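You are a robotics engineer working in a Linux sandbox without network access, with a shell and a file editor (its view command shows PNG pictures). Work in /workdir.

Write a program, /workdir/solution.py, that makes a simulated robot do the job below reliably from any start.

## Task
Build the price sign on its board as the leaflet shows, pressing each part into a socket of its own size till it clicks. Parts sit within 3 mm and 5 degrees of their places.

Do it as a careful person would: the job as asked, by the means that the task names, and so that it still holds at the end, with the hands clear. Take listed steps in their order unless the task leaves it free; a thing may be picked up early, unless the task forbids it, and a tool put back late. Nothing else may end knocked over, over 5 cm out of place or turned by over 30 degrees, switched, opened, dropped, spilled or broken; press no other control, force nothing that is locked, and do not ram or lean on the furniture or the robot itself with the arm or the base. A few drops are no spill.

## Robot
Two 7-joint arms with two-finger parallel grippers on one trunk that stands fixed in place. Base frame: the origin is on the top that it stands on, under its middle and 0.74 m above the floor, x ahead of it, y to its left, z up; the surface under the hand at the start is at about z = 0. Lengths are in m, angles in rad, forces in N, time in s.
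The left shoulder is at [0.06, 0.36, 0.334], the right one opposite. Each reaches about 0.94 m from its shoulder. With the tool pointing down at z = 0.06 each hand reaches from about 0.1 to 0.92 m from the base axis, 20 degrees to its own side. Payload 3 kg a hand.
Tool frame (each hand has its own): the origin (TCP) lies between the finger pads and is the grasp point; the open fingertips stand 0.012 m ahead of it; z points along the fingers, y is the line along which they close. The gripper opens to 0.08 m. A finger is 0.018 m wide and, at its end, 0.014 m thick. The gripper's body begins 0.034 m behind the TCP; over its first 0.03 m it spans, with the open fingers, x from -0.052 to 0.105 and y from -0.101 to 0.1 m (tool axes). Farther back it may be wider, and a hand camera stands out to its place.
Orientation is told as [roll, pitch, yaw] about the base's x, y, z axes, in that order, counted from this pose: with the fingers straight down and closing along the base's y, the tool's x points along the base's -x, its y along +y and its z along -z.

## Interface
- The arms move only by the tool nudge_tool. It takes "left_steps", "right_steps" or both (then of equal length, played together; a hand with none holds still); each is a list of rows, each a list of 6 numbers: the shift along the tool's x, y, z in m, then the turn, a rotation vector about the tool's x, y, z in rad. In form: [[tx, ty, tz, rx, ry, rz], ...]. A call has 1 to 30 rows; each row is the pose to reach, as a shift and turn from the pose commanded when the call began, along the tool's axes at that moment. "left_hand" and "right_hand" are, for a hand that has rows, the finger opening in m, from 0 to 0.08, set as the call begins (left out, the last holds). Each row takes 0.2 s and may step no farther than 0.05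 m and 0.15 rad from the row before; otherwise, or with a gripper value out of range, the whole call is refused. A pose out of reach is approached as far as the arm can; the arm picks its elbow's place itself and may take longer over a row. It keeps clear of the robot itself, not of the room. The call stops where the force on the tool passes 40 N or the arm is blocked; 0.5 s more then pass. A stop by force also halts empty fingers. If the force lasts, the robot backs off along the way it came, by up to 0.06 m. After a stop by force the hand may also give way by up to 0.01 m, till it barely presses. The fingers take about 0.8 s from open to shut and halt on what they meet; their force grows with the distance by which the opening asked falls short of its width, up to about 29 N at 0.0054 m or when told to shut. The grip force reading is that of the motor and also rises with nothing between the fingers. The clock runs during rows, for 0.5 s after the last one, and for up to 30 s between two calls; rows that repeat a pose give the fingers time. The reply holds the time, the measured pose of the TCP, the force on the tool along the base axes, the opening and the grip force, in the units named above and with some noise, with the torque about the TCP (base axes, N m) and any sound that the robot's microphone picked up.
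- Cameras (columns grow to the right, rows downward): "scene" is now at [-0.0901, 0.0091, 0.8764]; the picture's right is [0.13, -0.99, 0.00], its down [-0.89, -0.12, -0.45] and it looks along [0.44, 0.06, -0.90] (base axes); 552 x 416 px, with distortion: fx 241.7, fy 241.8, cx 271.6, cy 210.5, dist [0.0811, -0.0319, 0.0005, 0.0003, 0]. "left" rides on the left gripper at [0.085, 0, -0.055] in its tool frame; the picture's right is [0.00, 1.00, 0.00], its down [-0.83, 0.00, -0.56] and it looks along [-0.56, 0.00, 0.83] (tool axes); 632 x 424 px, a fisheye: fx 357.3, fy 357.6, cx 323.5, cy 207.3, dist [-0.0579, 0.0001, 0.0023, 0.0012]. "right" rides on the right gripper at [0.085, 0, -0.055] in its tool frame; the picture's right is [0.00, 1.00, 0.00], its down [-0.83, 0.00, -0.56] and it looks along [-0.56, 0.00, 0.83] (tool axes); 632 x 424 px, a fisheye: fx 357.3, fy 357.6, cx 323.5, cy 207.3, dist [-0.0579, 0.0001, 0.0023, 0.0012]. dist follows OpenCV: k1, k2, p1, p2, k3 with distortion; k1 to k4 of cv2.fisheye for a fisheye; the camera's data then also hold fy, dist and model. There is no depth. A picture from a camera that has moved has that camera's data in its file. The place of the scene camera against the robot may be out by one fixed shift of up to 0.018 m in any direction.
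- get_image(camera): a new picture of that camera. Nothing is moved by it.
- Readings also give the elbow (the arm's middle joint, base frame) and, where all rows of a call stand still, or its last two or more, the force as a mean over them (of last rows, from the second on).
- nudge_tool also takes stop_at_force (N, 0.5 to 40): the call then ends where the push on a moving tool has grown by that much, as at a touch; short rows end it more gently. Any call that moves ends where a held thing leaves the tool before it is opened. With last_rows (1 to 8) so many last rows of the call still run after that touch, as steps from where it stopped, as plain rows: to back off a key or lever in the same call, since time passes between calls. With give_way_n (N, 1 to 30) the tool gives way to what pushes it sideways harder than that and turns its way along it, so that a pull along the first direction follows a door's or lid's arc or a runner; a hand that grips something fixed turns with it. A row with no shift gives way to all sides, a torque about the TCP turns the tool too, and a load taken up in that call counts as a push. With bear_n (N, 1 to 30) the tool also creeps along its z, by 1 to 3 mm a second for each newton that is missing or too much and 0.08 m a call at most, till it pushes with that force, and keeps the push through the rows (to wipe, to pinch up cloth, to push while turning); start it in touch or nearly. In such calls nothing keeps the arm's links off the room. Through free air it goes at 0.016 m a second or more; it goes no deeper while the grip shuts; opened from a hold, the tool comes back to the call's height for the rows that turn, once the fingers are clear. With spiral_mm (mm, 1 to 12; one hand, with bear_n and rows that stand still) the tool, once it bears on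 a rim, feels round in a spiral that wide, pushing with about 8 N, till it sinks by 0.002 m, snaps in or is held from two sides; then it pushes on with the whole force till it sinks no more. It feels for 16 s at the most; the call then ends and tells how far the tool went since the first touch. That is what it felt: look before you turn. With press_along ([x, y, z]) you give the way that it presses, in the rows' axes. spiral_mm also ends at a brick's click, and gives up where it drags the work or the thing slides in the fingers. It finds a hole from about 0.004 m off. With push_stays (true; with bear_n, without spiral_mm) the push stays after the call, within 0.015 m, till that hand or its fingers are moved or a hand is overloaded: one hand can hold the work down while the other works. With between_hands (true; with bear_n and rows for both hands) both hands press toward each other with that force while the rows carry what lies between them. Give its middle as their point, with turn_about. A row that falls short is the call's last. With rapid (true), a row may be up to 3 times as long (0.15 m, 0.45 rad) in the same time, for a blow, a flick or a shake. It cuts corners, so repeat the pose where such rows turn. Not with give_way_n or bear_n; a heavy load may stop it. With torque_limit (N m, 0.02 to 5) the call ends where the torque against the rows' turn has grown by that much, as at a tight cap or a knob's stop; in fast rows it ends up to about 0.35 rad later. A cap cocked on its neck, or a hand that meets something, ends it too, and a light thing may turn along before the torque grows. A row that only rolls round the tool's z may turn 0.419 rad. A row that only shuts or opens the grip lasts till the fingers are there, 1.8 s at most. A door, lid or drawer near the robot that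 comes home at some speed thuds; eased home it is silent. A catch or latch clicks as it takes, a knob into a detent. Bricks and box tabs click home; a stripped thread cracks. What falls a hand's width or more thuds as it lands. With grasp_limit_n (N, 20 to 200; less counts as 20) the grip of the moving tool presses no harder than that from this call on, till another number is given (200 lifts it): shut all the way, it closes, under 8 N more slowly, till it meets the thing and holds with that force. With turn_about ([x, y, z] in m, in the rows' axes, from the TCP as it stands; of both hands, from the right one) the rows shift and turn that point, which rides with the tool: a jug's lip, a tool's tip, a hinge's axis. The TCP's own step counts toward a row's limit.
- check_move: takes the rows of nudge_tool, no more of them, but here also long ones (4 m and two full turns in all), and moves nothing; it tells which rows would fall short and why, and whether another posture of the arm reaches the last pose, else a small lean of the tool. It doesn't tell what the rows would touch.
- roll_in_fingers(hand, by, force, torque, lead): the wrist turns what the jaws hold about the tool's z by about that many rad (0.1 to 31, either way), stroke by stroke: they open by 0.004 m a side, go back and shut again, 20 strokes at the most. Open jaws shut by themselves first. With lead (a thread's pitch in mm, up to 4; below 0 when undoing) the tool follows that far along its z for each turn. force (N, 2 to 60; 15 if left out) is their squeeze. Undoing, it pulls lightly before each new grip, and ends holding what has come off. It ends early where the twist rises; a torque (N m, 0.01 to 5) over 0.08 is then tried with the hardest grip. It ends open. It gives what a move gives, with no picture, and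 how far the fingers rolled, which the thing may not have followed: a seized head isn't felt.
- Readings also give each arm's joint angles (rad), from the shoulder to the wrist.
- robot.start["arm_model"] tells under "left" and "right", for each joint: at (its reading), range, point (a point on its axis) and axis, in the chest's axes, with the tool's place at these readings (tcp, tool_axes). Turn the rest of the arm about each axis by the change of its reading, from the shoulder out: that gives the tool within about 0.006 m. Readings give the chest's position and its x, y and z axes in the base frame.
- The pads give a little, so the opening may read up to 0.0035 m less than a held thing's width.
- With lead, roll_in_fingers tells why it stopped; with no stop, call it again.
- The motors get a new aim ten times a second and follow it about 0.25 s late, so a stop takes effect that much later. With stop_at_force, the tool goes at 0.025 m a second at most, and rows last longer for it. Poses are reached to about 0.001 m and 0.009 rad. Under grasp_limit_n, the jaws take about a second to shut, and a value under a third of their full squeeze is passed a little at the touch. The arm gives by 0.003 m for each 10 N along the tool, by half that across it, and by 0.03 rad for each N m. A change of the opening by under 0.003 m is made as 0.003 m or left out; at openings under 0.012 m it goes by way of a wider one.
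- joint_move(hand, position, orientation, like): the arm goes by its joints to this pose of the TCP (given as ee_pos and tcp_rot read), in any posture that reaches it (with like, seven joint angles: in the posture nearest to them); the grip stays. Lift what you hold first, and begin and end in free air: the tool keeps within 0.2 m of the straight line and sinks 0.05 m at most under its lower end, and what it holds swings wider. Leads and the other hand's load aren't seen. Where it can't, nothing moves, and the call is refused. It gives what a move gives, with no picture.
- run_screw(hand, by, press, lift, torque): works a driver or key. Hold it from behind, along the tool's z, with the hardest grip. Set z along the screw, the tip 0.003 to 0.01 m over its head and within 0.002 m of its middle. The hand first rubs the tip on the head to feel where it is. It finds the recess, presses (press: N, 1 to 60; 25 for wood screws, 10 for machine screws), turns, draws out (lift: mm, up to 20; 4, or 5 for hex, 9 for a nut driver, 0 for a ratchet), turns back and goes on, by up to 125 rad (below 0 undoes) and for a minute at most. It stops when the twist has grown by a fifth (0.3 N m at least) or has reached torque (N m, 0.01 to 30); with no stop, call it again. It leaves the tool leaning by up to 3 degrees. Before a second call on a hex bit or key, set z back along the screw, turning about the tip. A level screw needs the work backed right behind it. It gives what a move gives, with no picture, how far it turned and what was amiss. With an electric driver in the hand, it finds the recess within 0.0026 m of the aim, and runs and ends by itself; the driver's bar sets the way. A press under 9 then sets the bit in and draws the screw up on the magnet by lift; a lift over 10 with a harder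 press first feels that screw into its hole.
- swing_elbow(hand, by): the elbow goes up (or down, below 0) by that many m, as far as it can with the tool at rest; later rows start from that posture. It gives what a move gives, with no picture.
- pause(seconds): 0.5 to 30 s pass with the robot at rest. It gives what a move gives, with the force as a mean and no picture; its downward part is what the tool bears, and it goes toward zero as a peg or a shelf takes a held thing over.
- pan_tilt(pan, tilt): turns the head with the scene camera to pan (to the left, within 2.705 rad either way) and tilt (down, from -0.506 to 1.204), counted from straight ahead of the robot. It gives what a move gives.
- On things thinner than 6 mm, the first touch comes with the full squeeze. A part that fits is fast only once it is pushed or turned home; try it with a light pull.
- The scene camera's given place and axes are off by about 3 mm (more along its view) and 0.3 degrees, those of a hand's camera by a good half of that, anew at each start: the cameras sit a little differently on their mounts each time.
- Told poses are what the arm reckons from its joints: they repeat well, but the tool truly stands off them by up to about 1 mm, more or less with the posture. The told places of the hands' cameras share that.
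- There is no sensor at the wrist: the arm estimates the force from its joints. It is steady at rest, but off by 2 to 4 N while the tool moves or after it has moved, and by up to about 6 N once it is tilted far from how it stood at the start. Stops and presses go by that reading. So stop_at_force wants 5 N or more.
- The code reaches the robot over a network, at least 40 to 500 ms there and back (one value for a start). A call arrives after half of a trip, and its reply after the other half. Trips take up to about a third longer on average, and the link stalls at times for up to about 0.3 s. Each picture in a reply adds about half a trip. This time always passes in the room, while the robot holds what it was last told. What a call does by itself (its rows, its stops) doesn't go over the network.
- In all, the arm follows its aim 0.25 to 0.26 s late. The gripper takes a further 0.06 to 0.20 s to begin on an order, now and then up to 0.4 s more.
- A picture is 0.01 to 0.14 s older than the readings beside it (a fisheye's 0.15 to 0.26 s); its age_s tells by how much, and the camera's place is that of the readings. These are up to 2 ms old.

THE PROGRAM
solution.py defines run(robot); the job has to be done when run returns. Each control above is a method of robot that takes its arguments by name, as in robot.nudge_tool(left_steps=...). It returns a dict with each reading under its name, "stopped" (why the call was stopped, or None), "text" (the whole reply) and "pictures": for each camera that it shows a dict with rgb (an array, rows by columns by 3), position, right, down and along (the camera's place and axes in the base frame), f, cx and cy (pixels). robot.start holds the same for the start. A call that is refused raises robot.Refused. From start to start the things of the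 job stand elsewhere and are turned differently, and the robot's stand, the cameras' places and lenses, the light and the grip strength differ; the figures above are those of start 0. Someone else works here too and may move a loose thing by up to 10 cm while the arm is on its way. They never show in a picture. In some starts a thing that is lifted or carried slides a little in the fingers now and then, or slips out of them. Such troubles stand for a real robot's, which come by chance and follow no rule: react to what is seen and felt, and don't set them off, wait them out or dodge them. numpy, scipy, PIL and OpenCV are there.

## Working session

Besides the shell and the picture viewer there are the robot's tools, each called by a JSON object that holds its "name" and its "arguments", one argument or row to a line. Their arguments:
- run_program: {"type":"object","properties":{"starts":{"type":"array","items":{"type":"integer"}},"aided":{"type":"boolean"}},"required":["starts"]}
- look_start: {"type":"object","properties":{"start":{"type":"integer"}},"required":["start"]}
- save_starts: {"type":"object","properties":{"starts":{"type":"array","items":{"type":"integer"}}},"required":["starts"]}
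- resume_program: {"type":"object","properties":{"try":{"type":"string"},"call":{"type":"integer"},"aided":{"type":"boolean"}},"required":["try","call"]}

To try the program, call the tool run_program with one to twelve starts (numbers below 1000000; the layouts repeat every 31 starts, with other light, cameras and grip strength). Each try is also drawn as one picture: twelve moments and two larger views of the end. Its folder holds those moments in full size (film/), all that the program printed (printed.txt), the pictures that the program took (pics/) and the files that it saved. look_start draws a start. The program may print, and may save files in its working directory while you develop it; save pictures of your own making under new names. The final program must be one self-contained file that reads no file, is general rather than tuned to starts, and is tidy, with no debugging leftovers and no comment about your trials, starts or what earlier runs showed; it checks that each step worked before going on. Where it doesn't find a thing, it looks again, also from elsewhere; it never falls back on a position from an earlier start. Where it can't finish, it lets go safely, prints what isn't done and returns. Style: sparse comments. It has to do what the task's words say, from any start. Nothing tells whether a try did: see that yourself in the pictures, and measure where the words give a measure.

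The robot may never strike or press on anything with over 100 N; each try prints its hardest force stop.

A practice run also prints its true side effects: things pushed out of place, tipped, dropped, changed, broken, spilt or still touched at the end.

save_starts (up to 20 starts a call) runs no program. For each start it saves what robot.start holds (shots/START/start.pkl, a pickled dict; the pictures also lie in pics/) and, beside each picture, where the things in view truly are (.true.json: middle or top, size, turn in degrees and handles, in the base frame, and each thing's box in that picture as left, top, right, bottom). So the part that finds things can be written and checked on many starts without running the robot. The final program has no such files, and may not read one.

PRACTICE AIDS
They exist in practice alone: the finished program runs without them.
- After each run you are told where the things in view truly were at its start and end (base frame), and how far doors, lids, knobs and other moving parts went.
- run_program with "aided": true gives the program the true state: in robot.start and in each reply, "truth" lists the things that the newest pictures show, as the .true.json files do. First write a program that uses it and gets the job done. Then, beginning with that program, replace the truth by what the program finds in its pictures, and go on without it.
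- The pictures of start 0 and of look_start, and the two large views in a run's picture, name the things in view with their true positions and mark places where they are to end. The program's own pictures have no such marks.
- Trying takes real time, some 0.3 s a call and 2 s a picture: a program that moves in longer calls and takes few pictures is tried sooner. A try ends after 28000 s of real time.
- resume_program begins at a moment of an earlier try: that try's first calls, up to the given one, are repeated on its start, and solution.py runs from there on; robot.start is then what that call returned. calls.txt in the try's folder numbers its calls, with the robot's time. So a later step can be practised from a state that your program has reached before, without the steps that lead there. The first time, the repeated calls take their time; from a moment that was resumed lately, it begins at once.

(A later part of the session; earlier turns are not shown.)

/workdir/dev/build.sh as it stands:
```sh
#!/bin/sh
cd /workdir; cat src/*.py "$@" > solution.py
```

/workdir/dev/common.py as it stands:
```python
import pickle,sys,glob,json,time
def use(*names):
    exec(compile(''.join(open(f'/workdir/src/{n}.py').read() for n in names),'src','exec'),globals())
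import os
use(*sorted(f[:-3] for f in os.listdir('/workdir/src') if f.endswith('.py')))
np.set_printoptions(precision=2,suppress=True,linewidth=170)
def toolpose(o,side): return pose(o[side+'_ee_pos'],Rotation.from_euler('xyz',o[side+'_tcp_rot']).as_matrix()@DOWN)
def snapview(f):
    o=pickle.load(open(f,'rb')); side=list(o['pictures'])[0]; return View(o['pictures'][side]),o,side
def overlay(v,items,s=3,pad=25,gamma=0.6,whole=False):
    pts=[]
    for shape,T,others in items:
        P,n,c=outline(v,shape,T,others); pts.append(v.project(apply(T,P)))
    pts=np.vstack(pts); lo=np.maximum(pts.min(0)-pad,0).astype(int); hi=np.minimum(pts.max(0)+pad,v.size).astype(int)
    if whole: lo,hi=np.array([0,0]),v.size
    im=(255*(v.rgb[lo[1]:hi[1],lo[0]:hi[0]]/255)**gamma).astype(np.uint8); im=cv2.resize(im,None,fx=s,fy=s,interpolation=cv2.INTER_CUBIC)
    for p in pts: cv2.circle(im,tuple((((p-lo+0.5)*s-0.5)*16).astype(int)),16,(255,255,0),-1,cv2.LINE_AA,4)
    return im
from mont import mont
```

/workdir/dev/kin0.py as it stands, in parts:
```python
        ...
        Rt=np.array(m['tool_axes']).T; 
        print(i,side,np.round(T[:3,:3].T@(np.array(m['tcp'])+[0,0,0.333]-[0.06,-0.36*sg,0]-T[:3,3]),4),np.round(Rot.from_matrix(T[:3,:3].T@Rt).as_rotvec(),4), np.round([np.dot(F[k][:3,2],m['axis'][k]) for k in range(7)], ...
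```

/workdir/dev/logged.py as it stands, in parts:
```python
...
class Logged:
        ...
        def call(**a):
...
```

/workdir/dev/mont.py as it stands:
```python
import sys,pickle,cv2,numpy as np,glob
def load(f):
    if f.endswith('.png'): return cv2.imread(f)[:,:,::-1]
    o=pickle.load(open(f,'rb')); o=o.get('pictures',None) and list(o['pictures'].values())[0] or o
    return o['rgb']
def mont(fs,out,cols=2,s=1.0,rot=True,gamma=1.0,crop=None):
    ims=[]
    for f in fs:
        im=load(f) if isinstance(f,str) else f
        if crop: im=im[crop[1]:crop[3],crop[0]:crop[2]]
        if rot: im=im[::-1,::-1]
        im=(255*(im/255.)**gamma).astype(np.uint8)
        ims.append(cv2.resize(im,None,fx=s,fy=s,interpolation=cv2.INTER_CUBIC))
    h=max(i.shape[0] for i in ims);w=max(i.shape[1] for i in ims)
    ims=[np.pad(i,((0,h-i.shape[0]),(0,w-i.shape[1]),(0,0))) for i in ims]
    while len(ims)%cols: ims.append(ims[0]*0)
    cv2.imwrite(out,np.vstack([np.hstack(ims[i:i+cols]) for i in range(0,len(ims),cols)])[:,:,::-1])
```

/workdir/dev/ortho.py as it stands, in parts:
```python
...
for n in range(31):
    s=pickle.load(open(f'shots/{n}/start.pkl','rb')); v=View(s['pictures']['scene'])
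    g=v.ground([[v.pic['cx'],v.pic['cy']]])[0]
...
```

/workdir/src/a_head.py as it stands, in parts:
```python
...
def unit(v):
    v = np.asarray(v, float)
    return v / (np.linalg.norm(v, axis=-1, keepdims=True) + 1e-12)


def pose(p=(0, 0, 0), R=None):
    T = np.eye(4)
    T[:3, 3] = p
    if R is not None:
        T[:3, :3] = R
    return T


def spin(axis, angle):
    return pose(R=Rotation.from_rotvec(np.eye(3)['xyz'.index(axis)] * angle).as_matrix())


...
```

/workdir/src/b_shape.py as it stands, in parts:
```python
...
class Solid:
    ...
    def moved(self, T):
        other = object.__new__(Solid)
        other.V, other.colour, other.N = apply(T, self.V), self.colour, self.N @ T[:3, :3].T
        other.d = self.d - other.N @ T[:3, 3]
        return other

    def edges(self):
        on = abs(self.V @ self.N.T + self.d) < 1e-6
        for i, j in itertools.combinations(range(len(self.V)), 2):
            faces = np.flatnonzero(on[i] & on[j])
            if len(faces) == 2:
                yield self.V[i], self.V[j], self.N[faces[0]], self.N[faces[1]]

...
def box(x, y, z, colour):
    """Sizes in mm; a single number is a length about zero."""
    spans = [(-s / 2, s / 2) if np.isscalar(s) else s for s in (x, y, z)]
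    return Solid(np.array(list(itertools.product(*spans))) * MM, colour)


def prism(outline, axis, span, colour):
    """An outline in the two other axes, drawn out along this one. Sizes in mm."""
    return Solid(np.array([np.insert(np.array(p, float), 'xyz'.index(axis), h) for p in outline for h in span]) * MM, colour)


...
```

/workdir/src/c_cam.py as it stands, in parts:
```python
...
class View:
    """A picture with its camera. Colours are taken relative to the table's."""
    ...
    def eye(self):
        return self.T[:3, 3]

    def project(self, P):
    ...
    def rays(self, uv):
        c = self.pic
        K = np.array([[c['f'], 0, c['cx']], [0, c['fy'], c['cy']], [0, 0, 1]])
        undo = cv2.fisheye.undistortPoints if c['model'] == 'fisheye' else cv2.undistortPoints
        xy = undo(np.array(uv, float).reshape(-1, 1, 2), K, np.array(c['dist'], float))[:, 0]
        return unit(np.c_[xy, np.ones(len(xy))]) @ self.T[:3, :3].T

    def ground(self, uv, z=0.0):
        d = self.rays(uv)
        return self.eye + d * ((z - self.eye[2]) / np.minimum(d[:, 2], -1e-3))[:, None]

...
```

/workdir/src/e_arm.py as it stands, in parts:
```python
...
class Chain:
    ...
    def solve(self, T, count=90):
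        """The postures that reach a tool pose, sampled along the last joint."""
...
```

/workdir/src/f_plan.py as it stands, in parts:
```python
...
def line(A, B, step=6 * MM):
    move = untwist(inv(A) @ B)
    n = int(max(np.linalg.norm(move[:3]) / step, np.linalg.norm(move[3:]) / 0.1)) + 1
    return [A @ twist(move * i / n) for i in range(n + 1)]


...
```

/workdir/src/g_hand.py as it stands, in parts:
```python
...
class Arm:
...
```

View /workdir/dev/m0.png

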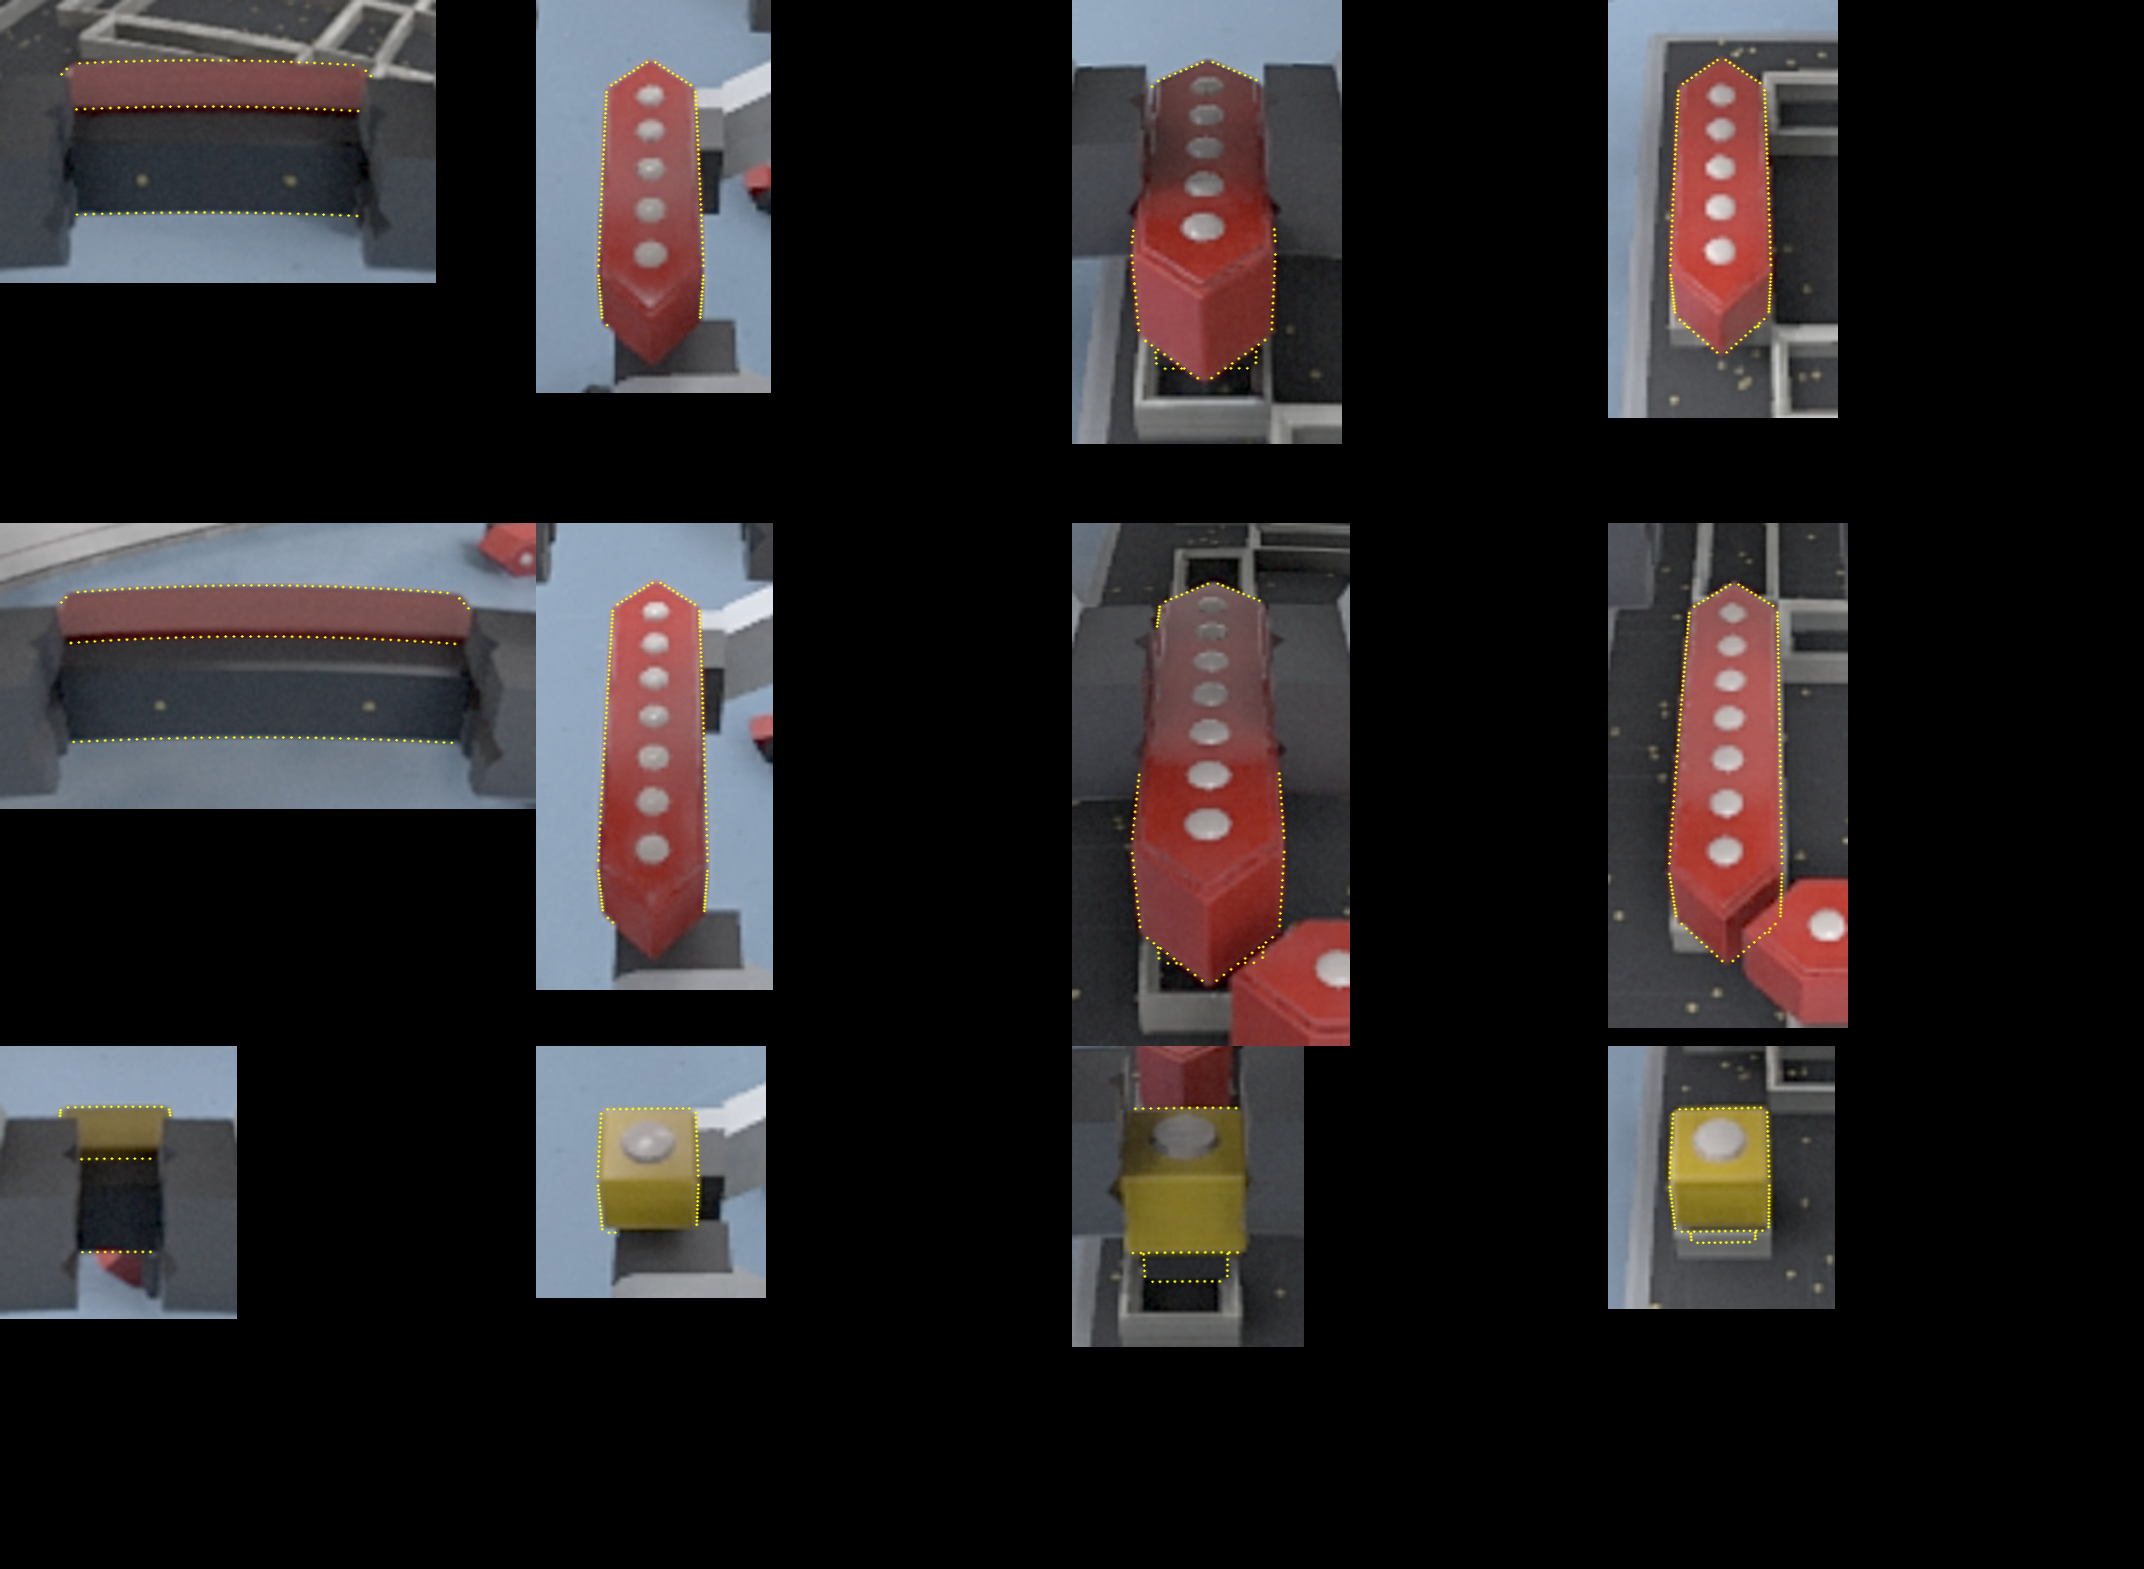

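```bash
cd /workdir && sed -n '24,34p' runs/012_start3/log.txt | cut -c1-150; grep -n "press\|up" runs/012_start3/calls.txt | head -3; sed -n 26,31p runs/012_start3/calls.txt | cut -c1-150
cat > dev/probe3.py <<'EOF'

def tell(tag, arm, o):
    ex = [l for l in o['text'].split('\n') if not l.startswith(('time', 'left_', 'right_', 'chest', 'head', 'left joints', 'right joints', 'stops so'))]
    print(f"{o['time']:.1f} {tag}: p", arm.T[:3, 3] * 1e3, 'F', arm.force, o[arm.side + '_ft_torque'], 'w', round(arm.opening * 1e3, 1), o['stopped'], ex, [k for k in o if not k.startswith(('left', 'right', 'chest', 'head'))] if ex else '')
def run(robot):
    robot = Logged(robot)
    L, R = Arm(robot, 'left'), Arm(robot, 'right'); L.other, R.other = R, L
    def row(dz, n=3, **k):
        o = R.call('nudge_tool', right_steps=[[0, 0, dz, 0, 0, 0]] * n, **k); tell(f'{dz} {k}', R, o); return o
    row(0.003)
    row(0.0, bear_n=8, n=10)
    row(0.0, bear_n=25, spiral_mm=3)
    row(0.0)
    row(0.0, opening=None) if 0 else None
    row(0.0, right_hand=0.022, n=4)
    row(-0.03)
    row(0.0, right_hand=0.004, n=6)
    row(0.018)
    row(0.0, bear_n=5, n=10)
    for i in range(9):
        o = row(0.001)
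        if R.force[2] > 30: break
    row(-0.03)
EOF
dev/build.sh dev/logged.py dev/probe3.py
```

```text
23 [47] nudge_tool {'right_steps': '4 rows to [ 0.65 -0.48 39.99  5.4  -2.66 -8.24]'} -> t=35.6 p=[375.5  92.  168.8] q=[ 0.29  0.27  0.52 -2.41 -1.04
24 [50] nudge_tool {'right_steps': '5 rows to [0. 0. 0. 0. 0. 0.]', 'right_hand': 0.0} -> t=37.9 p=[375.5  91.8 168.8] q=[ 0.29  0.27  0.52 -2.42 -1.0
25 [52] nudge_tool {'left_steps': '3 rows to [0. 0. 0. 0. 0. 0.]', 'left_hand': 0.046} -> t=39.5 p=[384.8 106.8 150.1] q=[ 0.38  0.27 -0.67 -2.49 -0.9
26 [53] nudge_tool {'right_steps': '2 rows to [  0.   0. -40.   0.   0.   0.]'} -> t=40.7 p=[364.5  76.2 204.5] q=[-0.05  0.12  0.91 -2.55 -0.62  3.09
27 [55] get_image {'camera': 'right'} ->  
28 [59] joint_move {'hand': 'left', 'position': [0.35, 0.35, 0.2], 'like': [0.73, -0.88, -0.94, -2.97, -0.84, 2.16, 0.56], 'orientation': [-0.0, 0.0, 
29 [62] joint_move {'hand': 'right', 'position': [0.2431, 0.0657, 0.074], 'like': [0.49, 0.36, 0.59, -2.49, -0.51, 2.74, -0.05], 'orientation': [0.005
30 [63] get_image {'camera': 'right'} ->  
31 [65] nudge_tool {'right_steps': '3 rows to [ 0.03 -0.15 26.    0.   -0.   -0.  ]'} -> t=48.9 p=[242.8  65.7  47.4] q=[ 0.57  0.43  0.5  -2.46 -0.6 
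32 [67] get_image {'camera': 'right'} ->  
33 [68] nudge_tool {'right_steps': '3 rows to [ 0.   -0.01  2.   -0.   -0.   -0.  ]'} -> t=50.6 p=[243.2  65.4  45.8] q=[ 0.57  0.43  0.49 -2.46 -0.61
26 40.7 s nudge_tool
27 40.9 s get_image
28 44.8 s joint_move
29 47.1 s joint_move
30 47.3 s get_image
31 48.9 s nudge_tool
```

{"name": "resume_program", "arguments": {
  "try": "012_start3",
  "call": 31,
  "aided": true
}}

```text
start 3: the program ran to its end; ended at 79 s after 18 calls; force stops 0; side effects: none; picture: runs/013_start3/film.png
truly, at the start (base frame, m): sign board middle [0.325, 0.0, 0.012], turned -90.0 degrees; short red bar middle [0.15, 0.197, 0.007], turned -42.0 degrees; short red bar middle [0.319, 0.316, 0.007], turned -122.0 degrees; short red bar middle [0.303, 0.183, 0.007], turned 23.0 degrees; long red bar middle [0.487, 0.026, 0.007], turned 0.0 degrees; long red bar middle [0.562, 0.274, 0.007], turned -69.0 degrees; long red bar middle [0.435, 0.34, 0.007], turned -58.0 degrees; long red bar middle [0.382, 0.187, 0.007], turned 152.0 degrees; short green bar middle [0.463, -0.042, 0.006], turned -167.0 degrees; short green bar middle [0.316, -0.158, 0.006], turned -161.0 degrees; short green bar middle [0.415, -0.349, 0.006], turned -83.0 degrees; long green bar middle [0.18, -0.174, 0.006], turned 103.0 degrees; long green bar middle [0.49, -0.113, 0.006], turned 78.0 degrees; long green bar middle [0.313, -0.291, 0.006], turned -32.0 degrees; long green bar middle [0.368, -0.212, 0.006], turned -79.0 degrees; yellow dot middle [0.424, 0.275, 0.007], turned -74.0 degrees
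truly, at the end (base frame, m): sign board middle [0.325, 0.0, 0.012], turned -90.0 degrees; short red bar middle [0.15, 0.197, 0.007], turned -42.0 degrees; short red bar middle [0.319, 0.316, 0.007], turned -122.0 degrees; short red bar middle [0.243, 0.066, 0.027], turned -90.0 degrees; long red bar middle [0.487, 0.026, 0.007], turned 0.0 degrees; long red bar middle [0.562, 0.274, 0.007], turned -69.0 degrees; long red bar middle [0.435, 0.34, 0.007], turned -58.0 degrees; long red bar middle [0.382, 0.187, 0.007], turned 152.0 degrees; short green bar middle [0.463, -0.042, 0.006], turned -167.0 degrees; short green bar middle [0.316, -0.158, 0.006], turned -161.0 degrees; short green bar middle [0.415, -0.349, 0.006], turned -83.0 degrees; long green bar middle [0.18, -0.174, 0.006], turned 103.0 degrees; long green bar middle [0.49, -0.113, 0.006], turned 78.0 degrees; long green bar middle [0.313, -0.291, 0.006], turned -32.0 degrees; long green bar middle [0.368, -0.212, 0.006], turned -79.0 degrees; yellow dot middle [0.424, 0.275, 0.007], turned -74.0 degrees
49.8 0.003 {}: p [243.1  65.9  45.1] F [1.5 0.8 2.3] [0.0, 0.09, 0.14] w 13.3 None [] 
52.5 0.0 {'bear_n': 8}: p [243.1  65.7  44.4] F [ 1.3 -0.9  6. ] [0.1, 0.19, 0.2] w 13.3 None [] 
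56.2 0.0 {'bear_n': 25, 'spiral_mm': 3}: p [242.   64.1  39.2] F [ 0.2 -0.4  2. ] [0.06, 0.17, -0.04] w 13.3 stopped in row 3 (right hand): it sank and bears again, or is held from two sides; the commanded pose is now the measured one ['the right tool went since the first touch: [-0.001, -0.0017, -0.0052]', 'heard: snap', 'stopped in row 3 (right hand): it sank and bears again, or is held from two sides; the commanded pose is now the measured one'] ['stopped', 'text', 'time', 'the right tool went since the first touch', 'heard', 'stopped in row 3 (right hand)', 'truth', 'pictures']
57.5 0.0 {}: p [242.   64.1  39.2] F [-0.1 -0.9  1. ] [0.07, 0.17, -0.05] w 13.3 None [] 
59.2 0.0 {'right_hand': 0.022}: p [242.   64.1  39.2] F [0.7 0.2 0.8] [0.08, 0.14, -0.05] w 22.1 None [] 
60.6 -0.03 {}: p [241.9  64.3  69. ] F [-0.7  0.4 -1. ] [0.04, 0.01, -0.11] w 22.1 None [] 
62.9 0.0 {'right_hand': 0.004}: p [241.9  64.3  69. ] F [-0.6  0.4 -0.9] [0.04, 0.02, -0.11] w 4.4 None [] 
64.1 0.018 {}: p [242.3  64.2  50.8] F [-1.1 -0.8  1.5] [0.2, 0.01, 0.02] w 4.4 None [] 
66.8 0.0 {'bear_n': 5}: p [241.9  64.2  48.3] F [-0.1 -2.2  6.5] [0.29, 0.06, 0.07] w 4.4 None [] 
68.1 0.001 {}: p [241.9  64.2  48.3] F [-0.5 -3.8  9.8] [0.28, 0.07, 0.08] w 4.4 None [] 
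69.4 0.001 {}: p [241.8  64.3  48.3] F [-1.  -4.6 12.8] [0.25, 0.07, 0.08] w 4.4 None [] 
70.7 0.001 {}: p [241.9  64.3  48.3] F [-1.2 -2.4 14.4] [0.24, 0.1, 0.07] w 4.4 None [] 
72.0 0.001 {}: p [241.9  64.4  48.3] F [-2.  -3.9 18.2] [0.23, 0.08, 0.07] w 4.4 None [] 
73.3 0.001 {}: p [241.9  64.4  48.3] F [-2.3 -4.6 20.7] [0.22, 0.09, 0.06] w 4.4 None [] 
74.6 0.001 {}: p [242.   64.4  48.3] F [-2.1 -5.3 23.5] [0.2, 0.07, 0.07] w 4.4 None [] 
75.9 0.001 {}: p [242.1  64.6  48.3] F [-2.9 -6.8 27.4] [0.19, 0.12, 0.07] w 4.4 None [] 
77.2 0.001 {}: p [242.3  64.7  48.2] F [-3.4 -7.8 31. ] [0.13, 0.16, 0.07] w 4.4 None [] 
78.5 -0.03 {}: p [242.2  63.9  68.5] F [ 1.1  1.4 -1.4] [-0.07, 0.17, -0.18] w 4.4 None []
```

```bash
cd /workdir && ls runs/009_start3/*.pkl; cat > dev/t.py <<'EOF'
from common import *
fs=sorted(glob.glob('runs/009_start3/v*.pkl'))
ims=[]
for f in fs[:5]:
    d=pickle.load(open(f,'rb')); v=View(d['pic'],d['T']); print(v.eye, v.T[:3,2], v.T[:3,1])
    im=(255*(v.rgb/255)**0.6).astype(np.uint8).copy(); im=cv2.resize(im,None,fx=1.5,fy=1.5,interpolation=cv2.INTER_CUBIC)
    for u in range(0,632,50):
        cv2.line(im,(int(u*1.5),0),(int(u*1.5),8),(255,255,0)); cv2.putText(im,str(u),(int(u*1.5),20),0,0.4,(255,255,0))
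    for u in range(0,424,50):
        cv2.line(im,(0,int(u*1.5)),(8,int(u*1.5)),(255,255,0)); cv2.putText(im,str(u),(8,int(u*1.5)+4),0,0.4,(255,255,0))
    ims.append(im)
mont(ims[:4],'dev/m0.png',2,1,rot=False)
EOF
python3 dev/t.py
```

```text
runs/009_start3/v000_pole.pkl
runs/009_start3/v001_pole.pkl
runs/009_start3/v002_pole.pkl
runs/009_start3/v003_leaf.pkl
runs/009_start3/v004_leaf.pkl
runs/009_start3/v005_board.pkl
runs/009_start3/v006_board.pkl
runs/009_start3/v007_board.pkl
runs/009_start3/v008_board.pkl
runs/009_start3/v009_board.pkl
runs/009_start3/v010_board.pkl
[ 0.27 -0.02  0.2 ] [-0.84  0.06 -0.54] [-0.13  0.94  0.3 ]
[ 0.13 -0.17  0.22] [-0.45  0.59 -0.66] [ 0.89  0.31 -0.33]
[ 0.2  -0.15  0.5 ] [-0.78  0.59 -0.2 ] [0.33 0.67 0.67]
[ 0.45 -0.38  0.25] [ 0.52  0.71 -0.47] [ 0.83 -0.3   0.48]
[ 0.3  -0.    0.25] [ 0.9   0.   -0.45] [ 0.34 -0.64  0.69]
```

View /workdir/dev/m0.png

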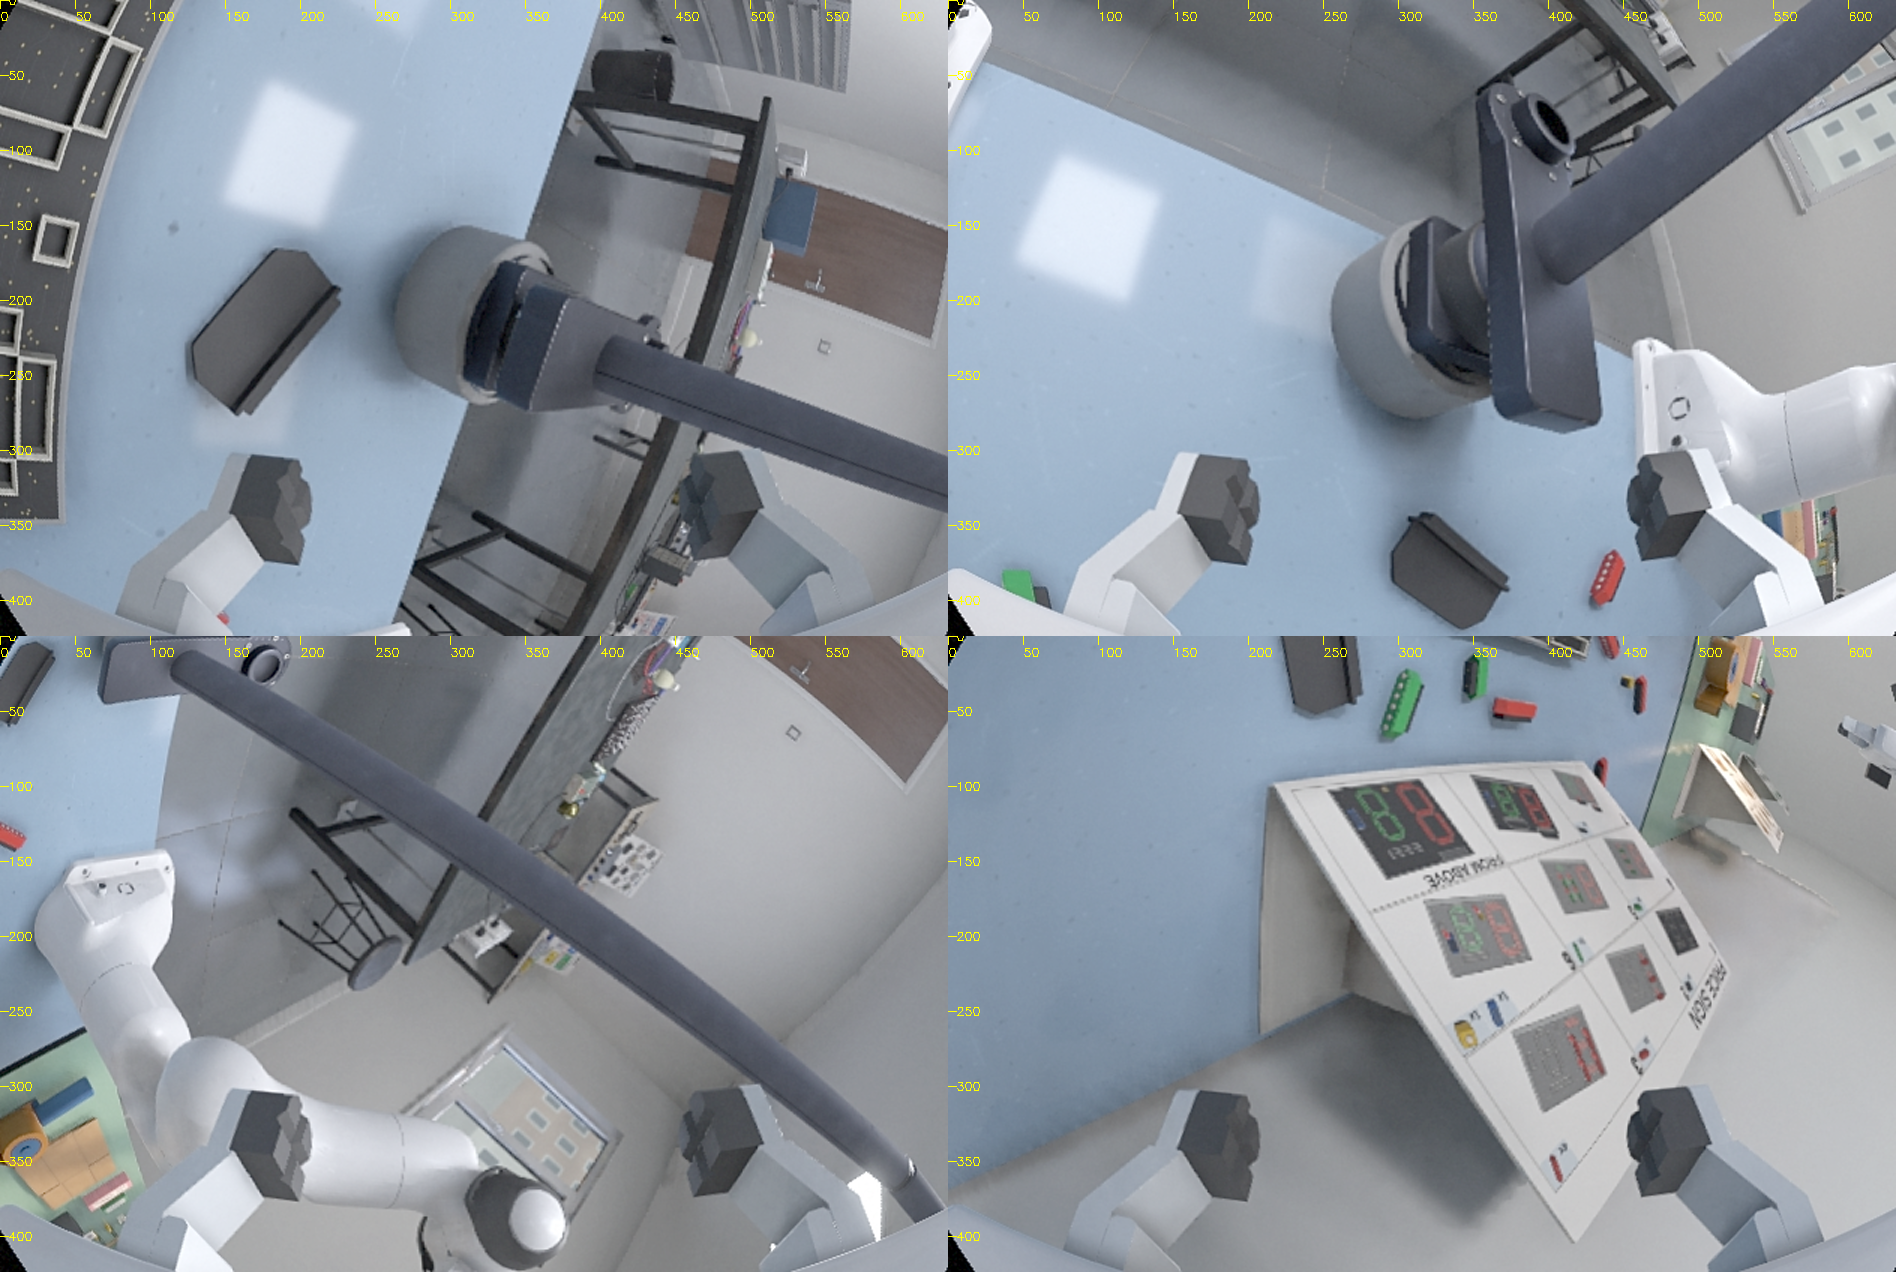

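```bash
cd /workdir && cat > dev/t.py <<'EOF'
from common import *
fs=sorted(glob.glob('runs/009_start3/v*.pkl'))
V=[View(*(lambda d:(d['pic'],d['T']))(pickle.load(open(f,'rb')))) for f in fs[:5]]
O=[(0,0),(948,0),(0,636),(948,636)]
def px(i,p): return (np.array(p)-O[i])/1.5
def tri(**k):
    A=np.zeros((3,3));b=np.zeros(3)
    for n,p in k.items():
        i=int(n[1]); d=V[i].rays(px(i,p))[0]; M=np.eye(3)-np.outer(d,d); A+=M; b+=M@V[i].eye
    X=np.linalg.solve(A,b); return X*1e3,[np.round(V[int(n[1])].project(X)-px(int(n[1]),p),1) for n,p in k.items()]
print('plate +y',tri(v0=(532,408),v1=(1601,415),v2=(102,698)))
print('plate -y',tri(v0=(568,290),v1=(1532,412)))
print('plate -y low',tri(v0=(530,285),v1=(1497,410)))
print('tube foot',tri(v0=(605,362),v1=(1552,255),v2=(182,668)))
print('base',V[0].ground([px(0,p) for p in [(394,305),(410,258),(405,352)]])*1e3,V[1].ground([px(1,p) for p in [(1331,320),(1345,375),(1400,417),(1345,275)]])*1e3)
for p in [(400,790),(640,952),(908,1172)]:
    d=V[2].rays(px(2,p))[0]; print('tube',(V[2].eye+d*(-V[2].eye[1]/d[1]))*1e3)
print('leaflet foot',V[3].ground([px(3,p) for p in [(1271,784),(1585,760),(1260,1032)]])*1e3)
for p,y in [((1577,1242),-0.18),((1730,965),0.18)]:
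    d=V[3].rays(px(3,p))[0]; print('top',(V[3].eye+d*((y-V[3].eye[1])/d[1]))*1e3)
for n in range(0,31,3):
    s=pickle.load(open(f'shots/{n}/start.pkl','rb')); print(n,s['pictures']['scene']['position'],s['head pan, tilt'],s['chest position'])
def draw(v,solids,s=1.5):
    im=(255*(v.rgb/255)**0.6).astype(np.uint8).copy(); im=cv2.resize(im,None,fx=s,fy=s,interpolation=cv2.INTER_CUBIC)
    for so in solids:
        for a,b,_,_ in so.edges():
            P=np.linspace(a,b,20); ok=((P-v.eye)@v.T[:3,2])>0.02
            if ok.sum()>1: cv2.polylines(im,[((v.project(P[ok])+0.5)*s).astype(np.int32)],False,(255,0,0),1)
    return im
import common; common.draw=draw
EOF
python3 dev/t.py
```

```text
plate +y (array([ 68.37,  25.18, 105.58]), [array([ 0., -1.]), array([-0.2,  2. ]), array([0.9, 0.4])])
plate -y (array([ 74.88, -25.24, 106.3 ]), [array([0.1, 0.1]), array([-0.2,  0.1])])
plate -y low (array([ 69.28, -22.08,  86.54]), [array([0.6, 0.7]), array([-0.9,  0.5])])
tube foot (array([ -3.44,   3.51, 104.31]), [array([-1.3,  1.2]), array([2.4, 1.3]), array([ 1.2, -2. ])])
base [[ 51.28  11.1    0.  ]
 [ 51.03 -16.11   0.  ]
 [ 29.35  37.06   0.  ]] [[  8.49 -47.66   0.  ]
 [ 35.51 -36.43   0.  ]
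 [ 49.94  -0.2    0.  ]
 [-20.6  -42.03   0.  ]]
tube [-56.04   0.   329.44]
tube [-101.52    0.    503.6 ]
tube [-180.98    0.    842.48]
leaflet foot [[ 540.69 -206.75    0.  ]
 [ 536.99  225.46    0.  ]
 [ 731.21 -206.      0.  ]]
top [ 723.93 -180.    268.2 ]
top [666.05 180.   258.7 ]
0 [-0.09  0.01  0.88] [0.129, 1.11] [0.0, 0.0001, 0.3342]
3 [-0.09  0.01  0.88] [0.072, 1.122] [-0.0, 0.0, 0.3339]
6 [-0.09  0.    0.87] [0.028, 1.168] [-0.0002, -0.0, 0.334]
9 [-0.09  0.01  0.87] [0.206, 1.148] [-0.0001, -0.0001, 0.334]
12 [-0.14  0.07  0.88] [1.279, 1.052] [-0.0, -0.0001, 0.334]
15 [-0.09  0.01  0.88] [0.209, 1.117] [-0.0, -0.0001, 0.3341]
18 [-0.1   0.02  0.87] [0.307, 1.161] [0.0001, -0.0001, 0.3339]
21 [-0.09 -0.01  0.88] [-0.084, 1.112] [-0.0001, -0.0001, 0.334]
24 [-0.09 -0.01  0.88] [-0.11, 1.127] [-0.0001, 0.0001, 0.3341]
27 [-0.09  0.    0.88] [0.059, 1.119] [-0.0001, 0.0001, 0.3342]
30 [-0.09  0.01  0.88] [0.187, 1.124] [0.0, 0.0001, 0.3342]
```

```bash
cd /workdir && cat >> dev/common.py <<'EOF'
def draw(v,solids,s=1.5,im=None,col=(255,0,0)):
    if im is None: im=cv2.resize((255*(v.rgb/255)**0.6).astype(np.uint8),None,fx=s,fy=s,interpolation=cv2.INTER_CUBIC)
    for so in solids:
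        for a,b,_,_ in so.edges():
            P=np.linspace(a,b,20); ok=(unit(P-v.eye)@v.T[:3,2])>0.3
            if ok.sum()>1: cv2.polylines(im,[((v.project(P[ok])+0.5)*s).astype(np.int32)],False,col,1)
    return im
def loadview(f):
    d=pickle.load(open(f,'rb')); return View(d['pic'],d['T'])
EOF
cat > dev/t.py <<'EOF'
from common import *
fs=sorted(glob.glob('runs/009_start3/v*.pkl'))
V=[loadview(f) for f in fs[:5]]
O=[(0,0),(948,0),(0,636),(948,636)]
def px(i,p): return (np.array(p)-O[i])/1.5
for p,y in [((1577,1242),-0.207),((1730,965),0.226)]:
    d=V[3].rays(px(3,p))[0]; print('top',(V[3].eye+d*((y-V[3].eye[1])/d[1]))*1e3)
OCT=np.array([(np.cos(a),np.sin(a)) for a in np.arange(8)*np.pi/4+np.pi/8])/np.cos(np.pi/8)
MAST=[prism(OCT*51,'z',(0,66),'hand'),box((-110,75),58,(84,108),'hand'),prism(OCT*16,'z',(0,850),'hand').moved(pose([0,0,0.1])@spin('y',-0.24))]
leaf=[prism([(0,0),(160,278),(192,0)],'y',(-217,217),'x').moved(pose([0.539,0.009,0])@spin('z',0.009))]
ims=[draw(v,MAST+leaf,1.0) for v in V]
for n in (3,12,9,24):
    s=pickle.load(open(f'shots/{n}/start.pkl','rb')); ims.append(draw(View(s['pictures']['scene']),MAST+(leaf if n==3 else []),1.0))
mont(ims,'dev/m0.png',3,1,rot=False)
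EOF
python3 dev/t.py
```

```text
top [ 686.7  -207.    265.19]
top [683.82 226.   259.74]
```

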